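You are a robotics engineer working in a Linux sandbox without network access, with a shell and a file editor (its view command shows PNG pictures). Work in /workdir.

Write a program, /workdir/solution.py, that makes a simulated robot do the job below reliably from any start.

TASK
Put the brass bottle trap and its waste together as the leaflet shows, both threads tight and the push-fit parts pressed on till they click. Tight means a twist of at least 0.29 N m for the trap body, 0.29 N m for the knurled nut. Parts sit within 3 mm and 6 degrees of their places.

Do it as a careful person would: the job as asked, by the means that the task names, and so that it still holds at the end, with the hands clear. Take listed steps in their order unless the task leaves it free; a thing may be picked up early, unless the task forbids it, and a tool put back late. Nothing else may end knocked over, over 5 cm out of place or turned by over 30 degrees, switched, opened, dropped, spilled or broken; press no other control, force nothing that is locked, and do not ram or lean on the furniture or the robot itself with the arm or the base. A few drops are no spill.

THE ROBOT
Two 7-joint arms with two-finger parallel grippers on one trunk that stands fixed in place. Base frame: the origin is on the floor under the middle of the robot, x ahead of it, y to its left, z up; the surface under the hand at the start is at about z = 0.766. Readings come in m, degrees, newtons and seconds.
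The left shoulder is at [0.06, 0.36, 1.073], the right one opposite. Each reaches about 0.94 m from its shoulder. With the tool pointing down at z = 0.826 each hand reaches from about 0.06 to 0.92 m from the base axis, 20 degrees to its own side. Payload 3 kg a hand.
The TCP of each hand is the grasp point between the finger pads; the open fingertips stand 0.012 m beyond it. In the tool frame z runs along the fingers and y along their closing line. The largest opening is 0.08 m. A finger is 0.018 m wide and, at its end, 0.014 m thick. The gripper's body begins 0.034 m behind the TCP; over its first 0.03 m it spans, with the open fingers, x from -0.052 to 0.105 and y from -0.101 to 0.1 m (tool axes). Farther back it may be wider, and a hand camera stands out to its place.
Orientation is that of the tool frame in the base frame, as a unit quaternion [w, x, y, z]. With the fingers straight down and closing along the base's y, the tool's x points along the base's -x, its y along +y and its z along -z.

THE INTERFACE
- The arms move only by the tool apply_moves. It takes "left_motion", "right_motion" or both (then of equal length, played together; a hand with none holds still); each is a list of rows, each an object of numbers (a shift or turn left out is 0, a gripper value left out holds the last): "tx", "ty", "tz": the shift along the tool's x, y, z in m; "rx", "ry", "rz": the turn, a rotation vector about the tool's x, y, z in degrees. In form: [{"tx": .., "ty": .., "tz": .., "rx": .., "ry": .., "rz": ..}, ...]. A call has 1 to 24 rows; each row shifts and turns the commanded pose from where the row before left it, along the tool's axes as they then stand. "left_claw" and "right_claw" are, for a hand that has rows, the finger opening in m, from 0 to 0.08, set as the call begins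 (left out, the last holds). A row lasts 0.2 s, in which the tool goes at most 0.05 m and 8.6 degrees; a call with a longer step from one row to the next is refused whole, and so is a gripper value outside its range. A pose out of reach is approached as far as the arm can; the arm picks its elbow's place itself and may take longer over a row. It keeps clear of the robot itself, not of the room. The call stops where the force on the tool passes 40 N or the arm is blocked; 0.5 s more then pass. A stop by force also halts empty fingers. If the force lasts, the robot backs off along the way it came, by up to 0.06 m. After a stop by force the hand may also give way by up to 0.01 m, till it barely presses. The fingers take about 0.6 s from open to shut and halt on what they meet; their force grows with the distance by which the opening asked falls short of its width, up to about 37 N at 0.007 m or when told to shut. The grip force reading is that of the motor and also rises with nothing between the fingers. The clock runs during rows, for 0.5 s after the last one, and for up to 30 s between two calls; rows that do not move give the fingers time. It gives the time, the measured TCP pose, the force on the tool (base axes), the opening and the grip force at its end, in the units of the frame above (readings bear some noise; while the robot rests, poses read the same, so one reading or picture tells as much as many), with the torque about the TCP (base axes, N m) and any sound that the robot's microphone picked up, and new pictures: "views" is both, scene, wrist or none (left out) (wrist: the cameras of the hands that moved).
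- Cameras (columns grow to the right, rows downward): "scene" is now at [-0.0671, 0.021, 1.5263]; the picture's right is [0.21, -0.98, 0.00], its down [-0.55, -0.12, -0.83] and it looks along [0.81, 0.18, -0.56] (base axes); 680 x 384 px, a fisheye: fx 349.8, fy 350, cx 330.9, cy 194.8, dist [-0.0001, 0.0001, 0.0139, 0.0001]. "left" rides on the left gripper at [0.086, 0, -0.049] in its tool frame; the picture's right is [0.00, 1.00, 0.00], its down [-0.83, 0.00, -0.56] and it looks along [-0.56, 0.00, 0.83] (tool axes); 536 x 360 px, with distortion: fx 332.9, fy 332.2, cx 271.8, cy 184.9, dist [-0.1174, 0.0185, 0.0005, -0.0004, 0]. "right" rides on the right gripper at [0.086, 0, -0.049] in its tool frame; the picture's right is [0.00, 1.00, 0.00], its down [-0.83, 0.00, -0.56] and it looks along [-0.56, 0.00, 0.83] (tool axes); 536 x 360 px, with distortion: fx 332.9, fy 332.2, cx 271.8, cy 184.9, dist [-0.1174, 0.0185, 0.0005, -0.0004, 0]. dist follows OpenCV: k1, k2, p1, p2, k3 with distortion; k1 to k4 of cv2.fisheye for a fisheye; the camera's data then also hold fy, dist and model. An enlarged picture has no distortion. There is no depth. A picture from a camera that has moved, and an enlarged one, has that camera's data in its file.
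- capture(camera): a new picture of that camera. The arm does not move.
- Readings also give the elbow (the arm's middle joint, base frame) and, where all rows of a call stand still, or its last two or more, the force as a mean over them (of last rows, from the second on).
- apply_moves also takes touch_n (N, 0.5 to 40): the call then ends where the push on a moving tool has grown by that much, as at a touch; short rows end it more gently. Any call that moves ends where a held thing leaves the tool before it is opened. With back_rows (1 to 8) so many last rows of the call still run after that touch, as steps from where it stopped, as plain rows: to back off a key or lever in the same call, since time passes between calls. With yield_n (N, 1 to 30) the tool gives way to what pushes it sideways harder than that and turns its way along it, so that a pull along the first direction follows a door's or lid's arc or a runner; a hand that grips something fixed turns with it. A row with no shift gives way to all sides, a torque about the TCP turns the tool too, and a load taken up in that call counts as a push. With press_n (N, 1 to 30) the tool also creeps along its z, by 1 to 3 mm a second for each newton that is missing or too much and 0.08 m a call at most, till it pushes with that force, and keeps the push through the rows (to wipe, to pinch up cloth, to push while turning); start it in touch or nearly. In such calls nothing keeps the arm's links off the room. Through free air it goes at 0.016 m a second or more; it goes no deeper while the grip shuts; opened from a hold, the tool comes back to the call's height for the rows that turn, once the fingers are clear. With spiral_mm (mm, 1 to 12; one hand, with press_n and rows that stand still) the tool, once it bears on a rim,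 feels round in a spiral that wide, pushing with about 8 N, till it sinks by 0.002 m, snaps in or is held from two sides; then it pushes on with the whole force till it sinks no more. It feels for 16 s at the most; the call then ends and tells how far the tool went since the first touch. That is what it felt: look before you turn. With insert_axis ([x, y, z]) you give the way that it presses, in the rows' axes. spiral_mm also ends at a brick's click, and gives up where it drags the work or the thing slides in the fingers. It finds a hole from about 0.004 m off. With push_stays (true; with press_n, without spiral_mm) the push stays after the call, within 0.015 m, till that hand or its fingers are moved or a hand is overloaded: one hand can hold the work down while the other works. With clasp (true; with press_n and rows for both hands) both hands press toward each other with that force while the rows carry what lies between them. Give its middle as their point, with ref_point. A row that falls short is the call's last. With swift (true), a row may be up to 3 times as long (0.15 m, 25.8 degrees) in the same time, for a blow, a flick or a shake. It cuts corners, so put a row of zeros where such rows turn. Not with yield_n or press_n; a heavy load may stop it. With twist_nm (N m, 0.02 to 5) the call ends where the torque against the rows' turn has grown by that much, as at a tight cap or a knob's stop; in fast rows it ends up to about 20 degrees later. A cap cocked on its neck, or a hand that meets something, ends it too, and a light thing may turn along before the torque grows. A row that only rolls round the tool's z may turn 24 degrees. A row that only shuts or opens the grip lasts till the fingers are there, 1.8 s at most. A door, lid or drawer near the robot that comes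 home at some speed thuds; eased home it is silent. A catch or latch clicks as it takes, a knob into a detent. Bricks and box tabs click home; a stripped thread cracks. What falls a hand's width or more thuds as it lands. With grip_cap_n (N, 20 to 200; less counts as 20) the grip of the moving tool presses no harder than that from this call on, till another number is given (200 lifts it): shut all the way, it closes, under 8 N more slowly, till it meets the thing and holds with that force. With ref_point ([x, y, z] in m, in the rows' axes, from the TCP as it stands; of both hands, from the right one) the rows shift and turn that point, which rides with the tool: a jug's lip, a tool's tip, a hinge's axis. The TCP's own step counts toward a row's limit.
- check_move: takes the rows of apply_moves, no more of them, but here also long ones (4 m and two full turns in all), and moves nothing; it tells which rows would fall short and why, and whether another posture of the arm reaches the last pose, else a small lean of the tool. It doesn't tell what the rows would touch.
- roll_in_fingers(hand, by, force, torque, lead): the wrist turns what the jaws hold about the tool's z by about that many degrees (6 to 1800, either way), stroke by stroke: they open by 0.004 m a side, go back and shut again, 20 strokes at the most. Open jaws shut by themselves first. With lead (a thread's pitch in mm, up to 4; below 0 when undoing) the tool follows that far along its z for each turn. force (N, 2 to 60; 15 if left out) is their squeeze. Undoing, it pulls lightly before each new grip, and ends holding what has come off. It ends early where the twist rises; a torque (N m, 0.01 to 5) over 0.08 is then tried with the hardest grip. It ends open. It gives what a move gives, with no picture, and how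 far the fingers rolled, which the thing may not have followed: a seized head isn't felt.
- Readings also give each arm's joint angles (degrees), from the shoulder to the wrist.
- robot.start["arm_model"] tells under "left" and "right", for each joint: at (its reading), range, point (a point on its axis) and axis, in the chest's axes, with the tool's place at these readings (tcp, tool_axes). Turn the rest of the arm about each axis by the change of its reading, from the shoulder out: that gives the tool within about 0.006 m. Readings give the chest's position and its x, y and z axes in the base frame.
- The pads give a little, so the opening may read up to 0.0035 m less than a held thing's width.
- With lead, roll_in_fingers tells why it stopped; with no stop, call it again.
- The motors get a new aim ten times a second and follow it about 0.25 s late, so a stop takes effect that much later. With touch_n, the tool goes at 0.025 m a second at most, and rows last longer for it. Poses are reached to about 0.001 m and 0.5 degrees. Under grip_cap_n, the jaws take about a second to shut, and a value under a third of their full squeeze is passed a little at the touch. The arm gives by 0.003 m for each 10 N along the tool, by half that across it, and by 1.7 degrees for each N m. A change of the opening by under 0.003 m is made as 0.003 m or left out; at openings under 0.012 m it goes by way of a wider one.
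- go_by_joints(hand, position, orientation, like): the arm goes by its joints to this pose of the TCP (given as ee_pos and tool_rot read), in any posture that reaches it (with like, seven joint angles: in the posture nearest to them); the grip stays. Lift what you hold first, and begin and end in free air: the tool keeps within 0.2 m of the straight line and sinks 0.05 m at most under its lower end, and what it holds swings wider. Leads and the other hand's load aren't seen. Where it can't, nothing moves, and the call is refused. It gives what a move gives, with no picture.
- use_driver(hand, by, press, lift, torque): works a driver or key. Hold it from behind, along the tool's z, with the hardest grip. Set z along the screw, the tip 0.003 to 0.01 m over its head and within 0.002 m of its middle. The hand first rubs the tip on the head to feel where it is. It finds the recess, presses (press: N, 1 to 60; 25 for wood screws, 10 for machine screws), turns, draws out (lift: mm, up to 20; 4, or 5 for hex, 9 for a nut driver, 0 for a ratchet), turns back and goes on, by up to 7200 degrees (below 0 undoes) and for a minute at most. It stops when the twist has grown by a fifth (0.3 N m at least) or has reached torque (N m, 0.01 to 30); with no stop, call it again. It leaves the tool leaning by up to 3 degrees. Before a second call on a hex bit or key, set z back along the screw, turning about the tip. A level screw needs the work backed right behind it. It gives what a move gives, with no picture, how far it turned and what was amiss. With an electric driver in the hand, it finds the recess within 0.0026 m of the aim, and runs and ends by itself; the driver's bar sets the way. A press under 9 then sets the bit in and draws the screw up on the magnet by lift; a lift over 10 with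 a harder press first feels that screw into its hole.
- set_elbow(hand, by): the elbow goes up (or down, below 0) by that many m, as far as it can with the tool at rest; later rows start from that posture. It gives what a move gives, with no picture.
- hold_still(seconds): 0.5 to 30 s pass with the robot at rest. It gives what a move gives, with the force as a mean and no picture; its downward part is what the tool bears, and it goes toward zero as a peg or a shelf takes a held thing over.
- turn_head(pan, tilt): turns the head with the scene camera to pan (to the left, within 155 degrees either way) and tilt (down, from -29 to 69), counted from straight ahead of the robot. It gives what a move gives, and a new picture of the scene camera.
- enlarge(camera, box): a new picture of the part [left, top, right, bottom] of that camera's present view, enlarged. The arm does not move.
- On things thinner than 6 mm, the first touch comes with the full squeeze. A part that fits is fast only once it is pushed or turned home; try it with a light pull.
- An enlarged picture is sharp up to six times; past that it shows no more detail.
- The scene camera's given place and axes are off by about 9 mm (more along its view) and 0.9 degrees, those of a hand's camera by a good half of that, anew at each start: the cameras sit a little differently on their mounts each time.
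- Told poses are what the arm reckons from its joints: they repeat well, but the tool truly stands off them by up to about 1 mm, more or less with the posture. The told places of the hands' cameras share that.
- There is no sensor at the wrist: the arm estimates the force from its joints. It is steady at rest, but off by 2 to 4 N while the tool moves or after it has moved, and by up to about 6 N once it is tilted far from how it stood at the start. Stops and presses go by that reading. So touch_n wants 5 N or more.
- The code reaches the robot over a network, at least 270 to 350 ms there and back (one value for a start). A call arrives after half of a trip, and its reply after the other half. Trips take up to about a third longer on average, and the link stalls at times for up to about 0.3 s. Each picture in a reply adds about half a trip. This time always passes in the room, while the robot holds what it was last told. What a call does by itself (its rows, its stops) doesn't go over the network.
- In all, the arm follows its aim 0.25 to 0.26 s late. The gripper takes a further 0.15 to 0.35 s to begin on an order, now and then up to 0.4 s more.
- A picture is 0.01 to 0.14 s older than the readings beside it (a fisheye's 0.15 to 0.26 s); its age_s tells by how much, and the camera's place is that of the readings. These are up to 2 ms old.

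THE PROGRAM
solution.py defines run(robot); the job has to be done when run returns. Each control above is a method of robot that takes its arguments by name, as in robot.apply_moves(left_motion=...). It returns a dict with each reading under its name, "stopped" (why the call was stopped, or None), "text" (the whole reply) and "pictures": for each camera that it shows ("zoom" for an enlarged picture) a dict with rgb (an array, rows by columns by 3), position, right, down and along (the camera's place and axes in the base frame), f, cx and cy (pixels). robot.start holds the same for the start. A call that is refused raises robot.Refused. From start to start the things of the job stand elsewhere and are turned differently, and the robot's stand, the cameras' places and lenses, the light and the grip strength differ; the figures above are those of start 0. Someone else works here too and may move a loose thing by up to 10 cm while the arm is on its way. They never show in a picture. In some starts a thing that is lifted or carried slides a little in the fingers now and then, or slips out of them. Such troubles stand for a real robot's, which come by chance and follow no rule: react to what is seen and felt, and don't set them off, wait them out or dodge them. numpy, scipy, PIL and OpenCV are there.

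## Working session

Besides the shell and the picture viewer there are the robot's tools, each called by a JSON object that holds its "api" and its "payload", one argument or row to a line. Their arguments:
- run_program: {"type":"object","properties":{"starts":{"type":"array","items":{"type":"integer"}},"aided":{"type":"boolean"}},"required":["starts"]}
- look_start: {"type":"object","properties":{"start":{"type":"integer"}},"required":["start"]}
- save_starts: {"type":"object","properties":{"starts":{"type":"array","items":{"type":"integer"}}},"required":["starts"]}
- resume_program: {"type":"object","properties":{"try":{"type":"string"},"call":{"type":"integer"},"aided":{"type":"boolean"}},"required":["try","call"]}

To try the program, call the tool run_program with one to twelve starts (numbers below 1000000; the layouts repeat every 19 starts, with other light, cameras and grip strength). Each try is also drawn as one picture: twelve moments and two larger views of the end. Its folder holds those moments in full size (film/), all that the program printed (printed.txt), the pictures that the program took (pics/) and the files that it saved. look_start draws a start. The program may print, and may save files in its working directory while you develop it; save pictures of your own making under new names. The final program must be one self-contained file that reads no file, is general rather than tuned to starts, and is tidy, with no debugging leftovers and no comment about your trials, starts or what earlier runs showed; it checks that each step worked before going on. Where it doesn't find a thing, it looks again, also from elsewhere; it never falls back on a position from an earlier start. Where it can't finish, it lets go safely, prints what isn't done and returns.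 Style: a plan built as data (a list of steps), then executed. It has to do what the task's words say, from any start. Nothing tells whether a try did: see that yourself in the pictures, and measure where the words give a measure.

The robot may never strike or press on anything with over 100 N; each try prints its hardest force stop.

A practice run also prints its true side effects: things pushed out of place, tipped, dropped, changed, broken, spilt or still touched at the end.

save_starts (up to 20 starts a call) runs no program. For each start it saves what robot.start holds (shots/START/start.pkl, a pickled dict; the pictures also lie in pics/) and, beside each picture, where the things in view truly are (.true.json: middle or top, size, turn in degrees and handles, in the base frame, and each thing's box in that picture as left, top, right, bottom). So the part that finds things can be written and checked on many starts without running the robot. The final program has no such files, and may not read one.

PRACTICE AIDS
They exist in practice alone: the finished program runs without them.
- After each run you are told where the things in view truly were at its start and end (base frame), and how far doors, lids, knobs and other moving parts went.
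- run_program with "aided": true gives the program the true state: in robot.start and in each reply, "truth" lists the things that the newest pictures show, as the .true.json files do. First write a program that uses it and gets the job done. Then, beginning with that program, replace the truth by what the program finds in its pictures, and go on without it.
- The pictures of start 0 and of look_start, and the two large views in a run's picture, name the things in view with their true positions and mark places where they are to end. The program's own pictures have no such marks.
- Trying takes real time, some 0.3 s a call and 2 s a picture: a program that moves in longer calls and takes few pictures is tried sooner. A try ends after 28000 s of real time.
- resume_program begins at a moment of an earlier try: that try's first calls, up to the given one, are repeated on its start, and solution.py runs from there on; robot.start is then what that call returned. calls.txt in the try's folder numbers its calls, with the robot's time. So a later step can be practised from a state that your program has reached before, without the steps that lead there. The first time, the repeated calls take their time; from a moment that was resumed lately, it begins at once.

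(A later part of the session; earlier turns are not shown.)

{"api": "run_program", "payload": {
  "starts": [213,214,215,216,217,218,219,220]
}}

```text
start 213: the program ran to its end; ended at 871 s after 384 calls; force stops 0; side effects: none; picture: runs/029_start213/film.png
truly, at the start (base frame, m): black seal middle [0.528, 0.21, 0.785], turned -90.0 degrees; inlet tube middle [0.758, 0.185, 0.83], turned -90.0 degrees; blue washer middle [0.605, 0.22, 0.786], turned -90.0 degrees; white seal middle [0.533, -0.14, 0.786], turned -90.0 degrees; hair catcher middle [0.618, -0.04, 0.793], turned -90.0 degrees; trap body middle [0.683, 0.224, 0.808], turned -90.0 degrees; knurled nut middle [0.62, -0.115, 0.784], turned -90.0 degrees; waste body middle [0.533, -0.05, 0.8], turned -90.0 degrees; waste flange middle [0.533, -0.23, 0.784], turned -90.0 degrees; waste dome middle [0.62, -0.205, 0.783], turned -90.0 degrees; bottle trap leaflet middle [0.735, -0.085, 0.923], turned -90.0 degrees; lid middle [0.6, 0.41, 0.814], turned -90.0 degrees; wad of toilet paper middle [0.624, 0.328, 0.785], turned 121.0 degrees; wad of toilet paper middle [0.53, 0.338, 0.783], turned 8.0 degrees; face cream jar middle [0.6, 0.41, 0.791], turned -90.0 degrees; bottle trap board middle [0.638, -0.005, 0.779], turned -90.0 degrees
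truly, at the end (base frame, m): black seal middle [0.583, 0.075, 0.843], turned -104.0 degrees; inlet tube middle [0.584, 0.075, 0.923], turned -74.0 degrees; blue washer middle [0.583, 0.076, 0.915], turned 166.0 degrees; white seal middle [0.584, 0.076, 1.009], turned -119.0 degrees; hair catcher middle [0.584, 0.075, 1.018], turned 1.0 degrees; trap body middle [0.583, 0.06, 0.879], turned -92.0 degrees; knurled nut middle [0.584, 0.075, 0.912], turned -51.0 degrees; waste body middle [0.584, 0.075, 0.987], turned -91.0 degrees; waste flange middle [0.584, 0.075, 1.009], turned -61.0 degrees; waste dome middle [0.584, 0.075, 1.035], turned -30.0 degrees; wad of toilet paper middle [0.53, 0.338, 0.783], turned 8.0 degrees; toothbrush middle [0.52, 0.48, 0.774], turned 92.0 degrees; lid middle [0.6, 0.41, 0.814], turned -90.0 degrees; face cream jar middle [0.6, 0.41, 0.791], turned -90.0 degrees; wad of toilet paper middle [0.624, 0.328, 0.785], turned 121.0 degrees; nail brush middle [0.62, 0.56, 0.783], turned -100.0 degrees
The trap is put together.

start 214: the program ran to its end; ended at 908 s after 383 calls; force stops 0; side effects: none; picture: runs/029_start214/film.png
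truly, at the start (base frame, m): black seal middle [0.628, 0.16, 0.785], turned -90.0 degrees; inlet tube middle [0.858, 0.135, 0.83], turned -90.0 degrees; blue washer middle [0.705, 0.17, 0.786], turned -90.0 degrees; white seal middle [0.633, -0.19, 0.786], turned -90.0 degrees; hair catcher middle [0.718, -0.09, 0.793], turned -90.0 degrees; trap body middle [0.783, 0.174, 0.808], turned -90.0 degrees; knurled nut middle [0.72, -0.165, 0.784], turned -90.0 degrees; waste body middle [0.633, -0.1, 0.8], turned -90.0 degrees; waste flange middle [0.633, -0.28, 0.784], turned -90.0 degrees; waste dome middle [0.72, -0.255, 0.783], turned -90.0 degrees; lid middle [0.7, 0.36, 0.814], turned -90.0 degrees; wad of toilet paper middle [0.63, 0.288, 0.783], turned 8.0 degrees; wad of toilet paper middle [0.724, 0.278, 0.785], turned 121.0 degrees; face cream jar middle [0.7, 0.36, 0.791], turned -90.0 degrees; toothbrush middle [0.62, 0.43, 0.774], turned 92.0 degrees; trap bottle middle [0.683, 0.025, 0.816], turned -90.0 degrees
truly, at the end (base frame, m): black seal middle [0.684, 0.025, 0.843], turned -112.0 degrees; inlet tube middle [0.683, 0.026, 0.923], turned -74.0 degrees; blue washer middle [0.683, 0.026, 0.915], turned 168.0 degrees; white seal middle [0.683, 0.025, 1.009], turned -123.0 degrees; hair catcher middle [0.683, 0.025, 1.018], turned -10.0 degrees; trap body middle [0.683, 0.009, 0.879], turned -91.0 degrees; knurled nut middle [0.683, 0.025, 0.912], turned -60.0 degrees; waste body middle [0.683, 0.026, 0.987], turned -100.0 degrees; waste flange middle [0.683, 0.026, 1.009], turned -60.0 degrees; waste dome middle [0.683, 0.025, 1.035], turned -40.0 degrees; toothbrush middle [0.62, 0.43, 0.774], turned 92.0 degrees; wad of toilet paper middle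 [0.63, 0.288, 0.783], turned 8.0 degrees
The trap is put together.

start 215: the program ran to its end; ended at 872 s after 353 calls; force stops 0; side effects: none; picture: runs/029_start215/film.png
truly, at the start (base frame, m): black seal middle [0.628, 0.26, 0.785], turned -90.0 degrees; inlet tube middle [0.858, 0.235, 0.83], turned -90.0 degrees; blue washer middle [0.705, 0.27, 0.786], turned -90.0 degrees; white seal middle [0.633, -0.09, 0.786], turned -90.0 degrees; hair catcher middle [0.718, 0.01, 0.793], turned -90.0 degrees; trap body middle [0.783, 0.274, 0.808], turned -90.0 degrees; knurled nut middle [0.72, -0.065, 0.784], turned -90.0 degrees; waste body middle [0.633, 0.0, 0.8], turned -90.0 degrees; waste flange middle [0.633, -0.18, 0.784], turned -90.0 degrees; waste dome middle [0.72, -0.155, 0.783], turned -90.0 degrees; bottle trap leaflet middle [0.835, -0.035, 0.923], turned -90.0 degrees; wad of toilet paper middle [0.63, 0.388, 0.783], turned 8.0 degrees; lid middle [0.7, 0.46, 0.814], turned -90.0 degrees; wad of toilet paper middle [0.724, 0.378, 0.785], turned 121.0 degrees; face cream jar middle [0.7, 0.46, 0.791], turned -90.0 degrees; bottle trap board middle [0.738, 0.045, 0.779], turned -90.0 degrees
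truly, at the end (base frame, m): black seal middle [0.681, 0.125, 0.843], turned -104.0 degrees; inlet tube middle [0.682, 0.125, 0.923], turned -61.0 degrees; blue washer middle [0.681, 0.125, 0.915], turned 168.0 degrees; white seal middle [0.682, 0.126, 1.009], turned -92.0 degrees; hair catcher middle [0.681, 0.125, 1.018], turned -78.0 degrees; trap body middle [0.682, 0.11, 0.879], turned -90.0 degrees; knurled nut middle [0.682, 0.126, 0.912], turned -60.0 degrees; waste body middle [0.682, 0.125, 0.987], turned -100.0 degrees; waste flange middle [0.682, 0.125, 1.009], turned -101.0 degrees; waste dome middle [0.681, 0.125, 1.035], turned -60.0 degrees; wad of toilet paper middle [0.63, 0.388, 0.783], turned 8.0 degrees; toothbrush middle [0.62, 0.53, 0.774], turned 92.0 degrees
The trap is put together.

start 216: the program ran to its end; ended at 819 s after 351 calls; force stops 0; side effects: none; picture: runs/029_start216/film.png
truly, at the start (base frame, m): black seal middle [0.528, 0.16, 0.785], turned -90.0 degrees; inlet tube middle [0.758, 0.135, 0.83], turned -90.0 degrees; blue washer middle [0.605, 0.17, 0.786], turned -90.0 degrees; white seal middle [0.533, -0.19, 0.786], turned -90.0 degrees; hair catcher middle [0.618, -0.09, 0.793], turned -90.0 degrees; trap body middle [0.683, 0.174, 0.808], turned -90.0 degrees; knurled nut middle [0.62, -0.165, 0.784], turned -90.0 degrees; waste body middle [0.533, -0.1, 0.8], turned -90.0 degrees; waste flange middle [0.533, -0.28, 0.784], turned -90.0 degrees; waste dome middle [0.62, -0.255, 0.783], turned -90.0 degrees; wad of toilet paper middle [0.624, 0.278, 0.785], turned 121.0 degrees; trap bottle middle [0.583, 0.025, 0.816], turned -90.0 degrees; wad of toilet paper middle [0.53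, 0.288, 0.783], turned 8.0 degrees; lid middle [0.6, 0.36, 0.814], turned -90.0 degrees; face cream jar middle [0.6, 0.36, 0.791], turned -90.0 degrees; bottle trap leaflet middle [0.735, -0.135, 0.923], turned -90.0 degrees
truly, at the end (base frame, m): black seal middle [0.582, 0.023, 0.843], turned -119.0 degrees; inlet tube middle [0.583, 0.023, 0.923], turned -72.0 degrees; blue washer middle [0.583, 0.023, 0.915], turned 156.0 degrees; white seal middle [0.583, 0.023, 1.009], turned -91.0 degrees; hair catcher middle [0.583, 0.023, 1.018], turned -10.0 degrees; trap body middle [0.582, 0.008, 0.879], turned -91.0 degrees; knurled nut middle [0.583, 0.024, 0.912], turned -63.0 degrees; waste body middle [0.583, 0.023, 0.987], turned -91.0 degrees; waste flange middle [0.583, 0.023, 1.009], turned -59.0 degrees; waste dome middle [0.583, 0.023, 1.035], turned -40.0 degrees; toothbrush middle [0.52, 0.43, 0.774], turned 92.0 degrees; wad of toilet paper middle [0.53, 0.288, 0.783], turned 8.0 degrees; lid middle [0.6, 0.36, 0.814], turned -90.0 degrees; face cream jar middle [0.6, 0.36, 0.791], turned -90.0 degrees; nail brush middle [0.62, 0.51, 0.783], turned -100.0 degrees; sponge middle [0.54, 0.63, 0.782]
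The trap is put together.

start 217: the program ran to its end; ended at 951 s after 391 calls; force stops 0; side effects: none; picture: runs/029_start217/film.png
truly, at the start (base frame, m): black seal middle [0.578, 0.21, 0.785], turned -90.0 degrees; inlet tube middle [0.808, 0.185, 0.83], turned -90.0 degrees; blue washer middle [0.655, 0.22, 0.786], turned -90.0 degrees; white seal middle [0.583, -0.14, 0.786], turned -90.0 degrees; hair catcher middle [0.668, -0.04, 0.793], turned -90.0 degrees; trap body middle [0.733, 0.224, 0.808], turned -90.0 degrees; knurled nut middle [0.67, -0.115, 0.784], turned -90.0 degrees; waste body middle [0.583, -0.05, 0.8], turned -90.0 degrees; waste flange middle [0.583, -0.23, 0.784], turned -90.0 degrees; waste dome middle [0.67, -0.205, 0.783], turned -90.0 degrees; wad of toilet paper middle [0.58, 0.338, 0.783], turned 8.0 degrees; wad of toilet paper middle [0.674, 0.328, 0.785], turned 121.0 degrees; lid middle [0.65, 0.41, 0.814], turned -90.0 degrees; face cream jar middle [0.65, 0.41, 0.791], turned -90.0 degrees; trap bottle middle [0.633, 0.075, 0.816], turned -90.0 degrees; toothbrush middle [0.57, 0.48, 0.774], turned 92.0 degrees
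truly, at the end (base frame, m): black seal middle [0.633, 0.075, 0.843], turned -110.0 degrees; inlet tube middle [0.633, 0.075, 0.923], turned -63.0 degrees; blue washer middle [0.633, 0.074, 0.915], turned 165.0 degrees; white seal middle [0.633, 0.075, 1.009], turned -133.0 degrees; hair catcher middle [0.633, 0.075, 1.018], turned -165.0 degrees; trap body middle [0.633, 0.059, 0.879], turned -91.0 degrees; knurled nut middle [0.633, 0.074, 0.912], turned -63.0 degrees; waste body middle [0.633, 0.075, 0.987], turned -90.0 degrees; waste flange middle [0.633, 0.075, 1.009], turned -59.0 degrees; waste dome middle [0.633, 0.075, 1.035], turned -36.0 degrees; toothbrush middle [0.57, 0.48, 0.774], turned 92.0 degrees; wad of toilet paper middle [0.58, 0.338, 0.783], turned 8.0 degrees; lid middle [0.65, 0.41, 0.814], turned -90.0 degrees; face cream jar middle [0.65, 0.41, 0.791], turned -90.0 degrees
The trap is put together.

start 218: the program ran to its end; ended at 998 s after 414 calls; force stops 1, the hardest at 40 N; side effects: none; picture: runs/029_start218/film.png
truly, at the start (base frame, m): black seal middle [0.628, 0.21, 0.785], turned -90.0 degrees; inlet tube middle [0.858, 0.185, 0.83], turned -90.0 degrees; blue washer middle [0.705, 0.22, 0.786], turned -90.0 degrees; white seal middle [0.633, -0.14, 0.786], turned -90.0 degrees; hair catcher middle [0.718, -0.04, 0.793], turned -90.0 degrees; trap body middle [0.783, 0.224, 0.808], turned -90.0 degrees; knurled nut middle [0.72, -0.115, 0.784], turned -90.0 degrees; waste body middle [0.633, -0.05, 0.8], turned -90.0 degrees; waste flange middle [0.633, -0.23, 0.784], turned -90.0 degrees; waste dome middle [0.72, -0.205, 0.783], turned -90.0 degrees; wad of toilet paper middle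 [0.63, 0.338, 0.783], turned 8.0 degrees; lid middle [0.7, 0.41, 0.814], turned -90.0 degrees; wad of toilet paper middle [0.724, 0.328, 0.785], turned 121.0 degrees; face cream jar middle [0.7, 0.41, 0.791], turned -90.0 degrees; trap bottle middle [0.683, 0.075, 0.816], turned -90.0 degrees; toothbrush middle [0.62, 0.48, 0.774], turned 92.0 degrees
truly, at the end (base frame, m): black seal middle [0.683, 0.073, 0.843], turned -113.0 degrees; inlet tube middle [0.683, 0.074, 0.923], turned -51.0 degrees; blue washer middle [0.683, 0.074, 0.915], turned -151.0 degrees; white seal middle [0.633, -0.23, 0.778], turned -157.0 degrees; hair catcher middle [0.683, 0.073, 1.018], turned -11.0 degrees; trap body middle [0.683, 0.058, 0.879], turned -94.0 degrees; knurled nut middle [0.684, 0.074, 0.912], turned -59.0 degrees; waste body middle [0.683, 0.074, 0.987], turned -106.0 degrees; waste flange middle [0.683, 0.074, 1.009], turned -30.0 degrees; waste dome middle [0.683, 0.073, 1.035], turned -5.0 degrees; toothbrush middle [0.62, 0.48, 0.774], turned 92.0 degrees; wad of toilet paper middle [0.63, 0.338, 0.783], turned 8.0 degrees
Trying to put the flange on the waste body till it clicks: the right hand was stopped: stopped in row 19 (right hand): the force on the tool passed its limit at 40 N (the readings are from after the stop); the commanded pose is now the measured one
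Trying to put the dome on the hair catcher till it clicks: it slipped out of the fingers
The trap is put together.

start 219: the program ran to its end; ended at 913 s after 394 calls; force stops 1, the hardest at 40 N; side effects: none; picture: runs/029_start219/film.png
truly, at the start (base frame, m): black seal middle [0.528, 0.21, 0.785], turned -90.0 degrees; inlet tube middle [0.758, 0.185, 0.83], turned -90.0 degrees; blue washer middle [0.605, 0.22, 0.786], turned -90.0 degrees; white seal middle [0.533, -0.14, 0.786], turned -90.0 degrees; hair catcher middle [0.618, -0.04, 0.793], turned -90.0 degrees; trap body middle [0.683, 0.224, 0.808], turned -90.0 degrees; knurled nut middle [0.62, -0.115, 0.784], turned -90.0 degrees; waste body middle [0.533, -0.05, 0.8], turned -90.0 degrees; waste flange middle [0.533, -0.23, 0.784], turned -90.0 degrees; waste dome middle [0.62, -0.205, 0.783], turned -90.0 degrees; bottle trap leaflet middle [0.735, -0.085, 0.923], turned -90.0 degrees; trap bottle middle [0.583, 0.075, 0.816], turned -90.0 degrees; wad of toilet paper middle [0.53, 0.338, 0.783], turned 8.0 degrees; wad of toilet paper middle [0.624, 0.328, 0.785], turned 121.0 degrees; lid middle [0.6, 0.41, 0.814], turned -90.0 degrees; bottle trap board middle [0.638, -0.005, 0.779], turned -90.0 degrees
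truly, at the end (base frame, m): black seal middle [0.583, 0.075, 0.843], turned -114.0 degrees; inlet tube middle [0.583, 0.075, 0.923], turned -91.0 degrees; blue washer middle [0.583, 0.076, 0.915], turned -163.0 degrees; white seal middle [0.584, 0.076, 1.009], turned -115.0 degrees; hair catcher middle [0.583, 0.075, 1.018], turned -8.0 degrees; trap body middle [0.583, 0.059, 0.879], turned -90.0 degrees; knurled nut middle [0.583, 0.075, 0.912], turned -43.0 degrees; waste body middle [0.583, 0.075, 0.987], turned -89.0 degrees; waste flange middle [0.583, 0.075, 1.009], turned -59.0 degrees; waste dome middle [0.583, 0.075, 1.035], turned -35.0 degrees; wad of toilet paper middle [0.53, 0.338, 0.783], turned 8.0 degrees; toothbrush middle [0.52, 0.48, 0.774], turned 92.0 degrees; lid middle [0.6, 0.41, 0.814], turned -90.0 degrees; face cream jar middle [0.6, 0.41, 0.791], turned -90.0 degrees; wad of toilet paper middle [0.624, 0.328, 0.785], turned 121.0 degrees; nail brush middle [0.62, 0.56, 0.783], turned -100.0 degrees
Trying to put the hair catcher on the flange: the left hand was stopped: stopped (left hand): the force on the tool passed its limit at 40 N (the readings are from after the stop); the commanded pose is now the measured one
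The trap is put together.

start 220: the program ran to its end; ended at 914 s after 394 calls; force stops 0; side effects: none; picture: runs/029_start220/film.png
truly, at the start (base frame, m): black seal middle [0.628, 0.16, 0.785], turned -90.0 degrees; inlet tube middle [0.858, 0.135, 0.83], turned -90.0 degrees; blue washer middle [0.705, 0.17, 0.786], turned -90.0 degrees; white seal middle [0.633, -0.19, 0.786], turned -90.0 degrees; hair catcher middle [0.718, -0.09, 0.793], turned -90.0 degrees; trap body middle [0.783, 0.174, 0.808], turned -90.0 degrees; knurled nut middle [0.72, -0.165, 0.784], turned -90.0 degrees; waste body middle [0.633, -0.1, 0.8], turned -90.0 degrees; waste flange middle [0.633, -0.28, 0.784], turned -90.0 degrees; waste dome middle [0.72, -0.255, 0.783], turned -90.0 degrees; wad of toilet paper middle [0.63, 0.288, 0.783], turned 8.0 degrees; lid middle [0.7, 0.36, 0.814], turned -90.0 degrees; wad of toilet paper middle [0.724, 0.278, 0.785], turned 121.0 degrees; face cream jar middle [0.7, 0.36, 0.791], turned -90.0 degrees; toothbrush middle [0.62, 0.43, 0.774], turned 92.0 degrees; trap bottle middle [0.683, 0.025, 0.816], turned -90.0 degrees
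truly, at the end (base frame, m): black seal middle [0.683, 0.024, 0.843], turned -110.0 degrees; inlet tube middle [0.682, 0.024, 0.923], turned -64.0 degrees; blue washer middle [0.682, 0.025, 0.915], turned 165.0 degrees; white seal middle [0.683, 0.024, 1.009], turned -169.0 degrees; hair catcher middle [0.682, 0.024, 1.018], turned -9.0 degrees; trap body middle [0.682, 0.009, 0.879], turned -92.0 degrees; knurled nut middle [0.683, 0.025, 0.912], turned -73.0 degrees; waste body middle [0.682, 0.024, 0.987], turned -101.0 degrees; waste flange middle [0.682, 0.024, 1.009], turned -60.0 degrees; waste dome middle [0.682, 0.024, 1.035], turned -60.0 degrees; toothbrush middle [0.62, 0.43, 0.774], turned 92.0 degrees; wad of toilet paper middle [0.63, 0.288, 0.783], turned 8.0 degrees
The trap is put together.
```

```bash
cd /workdir; for s in 213 214 215 216 217 218 219 220; do echo; echo "#### $s"; dev/sm.sh 029_start$s 30 | cut -c1-420; done
```

```text
#### 213

[32 t73 c78] black seal: E.80 E.76 L.62(0.4) LU.72(1.1,1d) L.61(0.5) I.67(l0.0,h66.3) 
[51 t135 c89] trap body: E.63 E.63 L.60(0.5) LU.59(0.5,0d) L.59(0.3) I.65(l0.0,h77.0) 
[70 t178 c101] trap body: L.62(0.3) T0.19@1085 T0.29@1092 T0.19@1098 T0.29@1106 T0.55@1112 T0.32@1116 T0.26@1121 T-0.03@1128 T0.37@1139 L.55(0.9) I.62(l0.0,h71.0) 
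[136 t310 c107] inlet tube: E.79 E.75 L.64(1.3) LU.71(4.6,3d) L.63(0.5) I.76(l0.0,h93.0) 
[157 t354 c117] blue washer: E.83 E.79 L.69(2.1) LU.70(1.4,1d) L.69(0.2) I.77(l0.0,h138.0) 
[175 t396 c134] knurled nut: E.69 E.71 L.70(1.0) LU.67(0.8,1d) L.61(0.3) I.65(l0.0,h134.3) 
[194 t445 c150] knurled nut: L.62(0.3) T0.26@1085 T0.38@1091 T0.31@1096 T0.55@1101 L.60(1.0) I.71(l0.0,h128.0) 
[275 t626 c163] waste body: E.61 E.57 L.62(1.4) LU.61(1.6,1d) (snap) L.55(0.6) I.56(l0.0,h187.0) 
[296 t674 c174] white seal: E.84 E.80 L.60(0.6) LU.62(1.7,1d) L.61(0.5) I.76(l0.0,h232.0) 
[316 t713 c187] flange on: E.65 E.67 L.62(0.2) LU.65(1.7,1d) L.54(0.6) I.69(l0.0,h226.3) L.54(0.1) (snap) PRESS 1.199999999999978 L.58(0.2) I.74(l0.0,h225.4) 
[344 t779 c205] hair catcher: E.63 E.60 L.60(0.2) LU.67(0.9,1d) L.64(0.2) I.62(l0.0,h225.0) 
[363 t822 c216] dome on: E.76 E.70 L.63(0.5) LU.59(1.1,1d) (snap) L.61(1.0) I.76(l0.0,h251.0) 
[383 t865 c226] hands clear: <<384 The trap is put together.>> 384   871 END cpu 227 real 2210 rss 446

#### 214

[32 t72 c84] black seal: E.76 E.75 L.61(0.6) LU.70(2.2,2d) L.61(0.3) I.77(l21.2,h74.3) L.62(0.4) PRESS 0.19999999999997708 L.63(0.2) I.69(l0.0,h66.8) 
[62 t163 c103] trap body: E.61 E.55 L.63(0.8) LU.58(1.0,1d) L.60(0.8) I.62(l0.0,h77.0) 
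[81 t206 c115] trap body: L.59(1.1) T0.51@1085 T0.51@1089 L.57(1.4) I.65(l0.0,h71.0) 
[119 t294 c121] inlet tube: E.77 E.76 L.58(1.2) LU.67(2.9,1d) SPIRAL L.57(0.7) I.75(l0.0,h93.0) 
[141 t349 c131] blue washer: E.81 E.78 L.64(1.5) LU.67(1.7,1d) L.62(0.3) I.76(l0.0,h137.0) 
[160 t392 c150] knurled nut: E.70 E.72 L.69(1.1) LU.66(2.0,1d) L.55(0.3) I.60(l0.0,h135.2) 
[179 t440 c165] knurled nut: L.59(2.8) T0.12@1085 T0.38@1094 T0.40@1098 T0.18@1103 T0.48@1110 L.58(1.0) I.68(l0.0,h128.0) 
[268 t649 c179] waste body: E.60 E.57 L.63(2.4) LU.57(1.3,1d) L.50(1.3) I.54(l0.0,h187.0) L.46(1.7) (snap) PRESS 0.699999999999811 L.50(0.7) I.61(l0.0,h187.0) 
[296 t716 c197] white seal: E.86 E.83 L.56(1.0) LU.49(0.7,2d) L.61(0.3) I.74(l0.0,h232.6) 
[316 t754 c209] flange on: E.68 E.68 L.59(0.5) LU.64(1.2,1d) L.51(1.5) I.66(l0.0,h225.4) L.52(1.5) (snap) PRESS 0.999999999999778 L.55(0.6) I.64(l0.0,h225.0) 
[344 t821 c228] hair catcher: E.61 E.58 L.58(0.6) LU.64(0.8,2d) L.59(0.1) I.63(l0.0,h225.1) 
[363 t862 c238] dome on: E.79 E.73 L.61(0.7) LU.72(1.0,1d) (snap) L.54(1.1) I.81(l0.0,h251.0) 
[382 t900 c248] hands clear: <<383 The trap is put together.>> 383   908 END cpu 248 real 2273 rss 452

#### 215

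[32 t74 c87] black seal: E.78 E.76 L.60(0.3) LU.72(1.6,1d) L.59(0.2) I.66(l0.0,h67.7) 
[51 t136 c98] trap body: E.62 E.60 L.60(0.3) LU.60(0.4,0d) L.59(0.5) I.62(l0.0,h77.0) 
[68 t177 c110] trap body: L.61(0.4) T0.24@1085 T0.59@1091 T0.58@1096 L.60(0.6) I.67(l0.0,h71.0) 
[110 t269 c116] inlet tube: E.78 E.78 L.63(1.4) LU.73(1.0,1d) L.61(0.1) I.74(l0.0,h93.0) 
[127 t309 c125] blue washer: E.82 E.79 L.69(0.7) LU.68(0.8,1d) L.66(0.5) I.79(l0.0,h137.9) 
[146 t350 c140] knurled nut: E.70 E.71 L.72(1.4) LU.66(0.4,1d) L.62(0.0) I.66(l0.0,h134.1) 
[165 t398 c155] knurled nut: L.64(2.0) T0.33@1085 T0.60@1090 L.63(1.1) I.76(l0.0,h128.1) 
[238 t586 c174] waste body: E.64 E.58 L.64(2.0) LU.65(1.2,1d) L.55(0.5) I.55(l0.0,h187.0) L.56(1.7) (snap) PRESS 0.699999999999811 L.54(0.4) I.63(l0.0,h187.0) 
[267 t666 c200] white seal: E.84 E.77 L.57(0.7) LU.56(1.0,1d) L.60(0.9) I.68(l0.0,h232.3) 
[286 t702 c212] flange on: E.65 E.68 L.60(0.6) LU.60(0.5,1d) L.57(0.5) I.69(l0.0,h226.3) L.57(0.7) (snap) PRESS 0.599999999999822 L.58(0.3) I.75(l0.0,h225.0) 
[313 t772 c233] hair catcher: E.73 E.66 L.68(0.7) LU.50(1.5,2d) L.72(0.1) I.75(l0.0,h225.0) 
[332 t817 c247] dome on: E.78 E.75 L.64(3.1) LU.62(0.6,0d) (snap) L.60(0.9) I.71(l0.0,h251.0) 
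[352 t865 c261] hands clear: <<353 The trap is put together.>> 353   872 END cpu 261 real 2222 rss 443

#### 216

[32 t72 c87] black seal: E.75 E.76 L.64(0.0) LU.70(1.7,1d) L.61(0.1) I.68(l0.0,h67.7) 
[52 t136 c98] trap body: E.63 E.63 L.66(0.2) LU.65(1.3,1d) L.61(0.2) I.63(l0.0,h77.0) 
[70 t180 c112] trap body: L.61(0.7) T0.18@1085 T0.52@1092 T0.53@1097 L.63(0.9) I.66(l0.0,h71.0) 
[113 t274 c118] inlet tube: E.78 E.78 L.64(1.2) LU.62(3.0,3d) L.58(0.2) I.74(l0.0,h93.0) 
[135 t321 c127] blue washer: E.80 E.79 L.65(0.5) LU.67(3.1,1d) L.67(0.4) I.79(l0.0,h138.1) 
[153 t362 c143] knurled nut: E.72 E.72 L.69(2.3) LU.65(0.5,1d) L.62(0.1) I.67(l0.0,h134.2) 
[172 t409 c159] knurled nut: L.62(1.9) T0.44@1085 T0.21@1089 T0.63@1096 L.61(1.7) I.70(l0.0,h128.0) 
[242 t576 c169] waste body: E.64 E.61 L.63(2.6) LU.62(0.8,0d) L.52(1.0) I.54(l0.0,h187.0) L.56(1.6) (snap) PRESS -0.30000000000007887 L.57(0.3) I.61(l0.0,h187.9) 
[271 t643 c186] white seal: E.84 E.81 L.57(0.9) LU.55(0.1,0d) L.66(0.2) I.67(l0.0,h231.7) 
[291 t680 c199] flange on: E.70 E.67 L.65(0.3) LU.60(1.4,1d) (snap) L.61(0.8) I.70(l0.0,h225.3) 
[311 t728 c210] hair catcher: E.64 E.62 L.65(0.4) LU.64(1.2,0d) L.65(0.3) I.62(l0.0,h225.0) 
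[331 t772 c220] dome on: E.75 E.73 L.63(0.6) LU.62(1.0,2d) (snap) L.58(0.5) I.69(l0.0,h251.0) 
[350 t813 c230] hands clear: <<351 The trap is put together.>> 351   819 END cpu 231 real 2130 rss 444

#### 217

[32 t76 c115] black seal: E.79 E.76 L.64(0.2) LU.71(0.7,1d) L.62(0.2) I.71(l0.0,h66.9) 
[51 t139 c127] trap body: E.63 E.59 L.65(0.4) LU.61(1.2,0d) L.59(0.3) I.64(l0.0,h77.0) 
[70 t184 c139] trap body: L.63(0.4) T0.48@1085 T0.39@1089 L.61(1.0) I.66(l0.0,h71.0) 
[108 t268 c145] inlet tube: E.80 E.77 L.63(1.5) LU.70(1.9,2d) L.62(0.5) I.76(l0.0,h93.0) 
[129 t314 c153] blue washer: E.81 E.80 L.67(1.2) LU.68(0.9,0d) L.69(0.3) I.79(l0.0,h137.5) 
[148 t357 c170] knurled nut: E.72 E.74 L.69(1.6) LU.65(0.6,1d) L.58(0.2) I.64(l0.0,h135.4) 
[167 t404 c185] knurled nut: L.59(2.9) T0.20@1085 T0.33@1092 T0.37@1097 T0.53@1102 L.57(1.2) I.66(l0.0,h128.1) 
[253 t605 c200] waste body: E.61 E.57 L.56(3.0) LU.59(0.4,0d) (snap) L.51(0.5) I.54(l0.0,h187.0) 
[274 t656 c211] white seal: E.85 E.83 L.54(0.8) LU.52(0.7,1d) L.62(0.4) I.76(l0.0,h232.3) 
[294 t695 c224] flange on: E.68 E.67 L.61(1.0) LU.63(0.5,1d) L.54(0.7) I.67(l0.0,h226.9) L.55(1.0) (snap) PRESS -0.30000000000007887 L.59(0.7) I.65(l0.0,h226.6) 
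[322 t761 c243] hair catcher: E.70 E.73 <<333 go_by_joints it found no way there; nothing moved>> L.18(0.0) LU.63(0.3,2d) SPIRAL L.28(0.0) LU.66(0.8,2d) SPIRAL L.69(1.7) I.71(l0.0,h232.0) L.62(2.1) PRESS -0.6000000000000458 L.63(0.1) I.67(l7.3,h232.6) L.63(0.1) PRESS -0.5000000000000568 L.63(0.1) I.64(l0.0,h225.7) 
[369 t903 c271] dome on: E.79 E.73 L.63(0.7) LU.71(0.4,1d) (snap) L.56(0.6) I.77(l0.0,h251.0) 
[389 t944 c280] hands clear: <<390 The trap is put together.>> 390   951 END cpu 280 real 2587 rss 444

#### 218

[32 t74 c88] black seal: E.79 E.75 L.60(0.2) LU.70(1.5,2d) L.59(0.3) I.66(l0.0,h67.4) 
[52 t140 c99] trap body: E.62 E.62 E.62 L.60(0.4) LU.59(2.0,1d) L.58(0.4) I.64(l0.0,h77.0) 
[73 t192 c117] trap body: L.60(0.4) T0.07@1085 T0.42@1094 T0.35@1099 T0.13@1104 T0.73@1112 L.60(1.2) I.65(l0.0,h71.0) 
[123 t304 c123] inlet tube: E.78 E.75 L.63(1.0) LU.75(1.2,1d) L.61(0.1) I.76(l0.0,h93.0) 
[143 t352 c133] blue washer: E.81 E.78 L.68(0.7) LU.67(2.1,1d) L.68(0.3) I.77(l0.0,h137.4) 
[162 t395 c152] knurled nut: E.68 E.68 L.70(2.1) LU.63(1.1,1d) SPIRAL L.60(0.1) I.64(l0.0,h134.0) 
[184 t451 c167] knurled nut: L.66(2.1) T0.38@1085 T0.59@1089 L.65(0.1) I.75(l0.0,h128.0) 
[258 t629 c183] waste body: E.60 E.55 L.69(1.6) LU.63(1.9,0d) L.55(0.3) I.55(l0.0,h187.0) L.54(0.5) (snap) PRESS 0.499999999999833 L.54(0.7) I.63(l0.0,h187.0) 
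[286 t702 c204] white seal: E.86 E.82 L.57(0.3) LU.53(0.5,1d) L.60(0.4) I.68(l0.0,h231.0) 
[306 t742 c217] flange on: E.65 E.65 L.62(0.4) LU.56(0.4,1d) <<323 the force on the tool passed its limit at 40 N (the readings are from >> E.62 E.63 L.48(0.2) LU.56(2.0,1d) L.57(0.6) I.68(l0.0,h225.8) L.59(0.1) (snap) PRESS 0.29999999999985505 L.59(0.4) I.74(l0.0,h225.0) 
[356 t859 c241] hair catcher: E.63 E.59 L.64(0.5) LU.67(1.0,2d) L.66(0.3) I.63(l0.0,h225.0) 
[375 t902 c252] dome on: E.74 E.72 (thud) <<387 it slipped out of the fingers>> E.68 E.75 L.61(1.1) LU.60(0.8,3d) (snap) L.59(0.9) I.70(l0.0,h251.0) 
[413 t991 c279] hands clear: <<414 The trap is put together.>> 414   998 END cpu 279 real 2425 rss 446

#### 219

[32 t68 c82] black seal: E.78 E.77 L.62(0.2) LU.72(2.2,2d) L.60(0.4) I.66(l0.0,h67.5) 
[51 t129 c94] trap body: E.61 E.61 L.61(1.4) LU.58(1.1,1d) L.58(0.7) I.63(l0.0,h77.0) 
[69 t173 c107] trap body: L.59(0.6) T0.17@1085 T0.58@1093 T0.54@1097 L.58(0.9) I.66(l0.0,h71.0) 
[111 t269 c113] inlet tube: E.77 E.77 L.60(1.1) LU.64(3.5,1d) SPIRAL L.56(0.7) I.75(l0.0,h93.0) 
[134 t327 c122] blue washer: E.81 E.80 L.65(1.4) LU.70(1.7,1d) L.63(0.3) I.78(l0.0,h138.0) 
[153 t368 c139] knurled nut: E.70 E.74 L.67(2.5) LU.65(0.4,1d) L.57(0.3) I.62(l0.0,h134.0) 
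[172 t414 c154] knurled nut: L.56(1.9) T0.24@1085 T0.60@1091 T0.73@1096 L.55(1.2) I.63(l0.0,h128.0) 
[252 t590 c167] waste body: E.59 E.55 L.57(3.0) LU.56(0.2,1d) L.48(0.8) I.50(l0.0,h187.0) L.50(0.3) (snap) PRESS -0.1000000000001009 L.49(0.2) I.59(l0.0,h187.0) 
[281 t658 c186] white seal: E.85 E.81 L.53(0.6) LU.51(1.3,1d) L.61(1.0) I.77(l0.0,h232.2) 
[301 t695 c198] flange on: E.66 E.66 L.61(0.8) LU.61(0.2,1d) (snap) L.54(1.1) I.67(l0.0,h225.0) 
[322 t741 c209] hair catcher: E.68 E.69 L.69(1.4) !!339 CONTACT LU.44(2.3,6d) <<339 the force on the tool passed its limit at 40 N (the readings are from >> E.60 E.57 L.59(1.9) LU.65(1.8,0d) L.60(0.2) I.62(l6.9,h228.6) L.62(0.3) PRESS 0.09999999999987708 L.62(0.2) I.65(l0.0,h225.0) 
[372 t864 c240] dome on: E.77 E.69 L.58(0.6) LU.68(3.4,1d) (snap) L.57(0.4) I.74(l0.0,h251.0) 
[393 t907 c249] hands clear: <<394 The trap is put together.>> 394   913 END cpu 249 real 2274 rss 442

#### 220

[32 t74 c86] black seal: E.78 E.76 L.61(0.3) LU.68(1.7,3d) L.60(0.6) I.69(l0.0,h68.4) 
[51 t137 c97] trap body: E.63 E.63 E.60 L.62(1.1) LU.60(0.7,1d) L.61(0.6) I.65(l0.0,h77.0) 
[72 t189 c114] trap body: L.61(0.1) T0.32@1085 T0.20@1090 T0.04@1097 T0.48@1108 T0.29@1112 T0.18@1118 T0.32@1126 T0.62@1131 L.61(0.7) I.63(l0.0,h71.0) 
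[134 t315 c120] inlet tube: E.78 E.75 L.65(1.3) LU.71(1.2,1d) L.64(0.3) I.78(l0.0,h93.0) 
[155 t360 c130] blue washer: E.82 E.80 L.70(0.5) LU.65(1.5,1d) L.68(0.2) I.78(l0.0,h137.8) 
[174 t403 c148] knurled nut: E.69 E.71 L.69(1.6) LU.68(0.7,1d) L.61(0.1) I.65(l0.0,h134.3) 
[193 t452 c163] knurled nut: L.62(0.7) T0.29@1085 T0.29@1090 T0.34@1096 T0.68@1101 L.59(0.9) I.73(l0.0,h128.0) 
[277 t646 c177] waste body: E.61 E.59 L.64(1.6) LU.62(2.0,0d) L.53(0.4) I.57(l0.0,h187.2) L.54(0.8) (snap) PRESS 1.099999999999767 L.54(0.6) I.61(l0.0,h187.0) 
[305 t712 c194] white seal: E.84 E.79 L.58(1.0) L.57(0.2) LU.61(2.8,7d) L.58(0.1) I.72(l0.0,h231.5) 
[327 t757 c209] flange on: E.66 E.69 L.59(0.5) LU.59(1.1,1d) L.55(1.8) I.66(l0.0,h226.4) L.58(0.6) (snap) PRESS 1.199999999999978 L.57(1.4) I.66(l0.0,h226.8) 
[355 t824 c227] hair catcher: E.64 E.61 L.61(0.5) LU.70(1.1,3d) L.62(0.1) I.63(l0.0,h225.0) 
[374 t866 c238] dome on: E.78 E.75 L.64(0.9) LU.61(1.8,0d) (snap) L.59(0.4) I.69(l0.0,h251.0) 
[393 t907 c249] hands clear: <<394 The trap is put together.>> 394   914 END cpu 249 real 2265 rss 445
```

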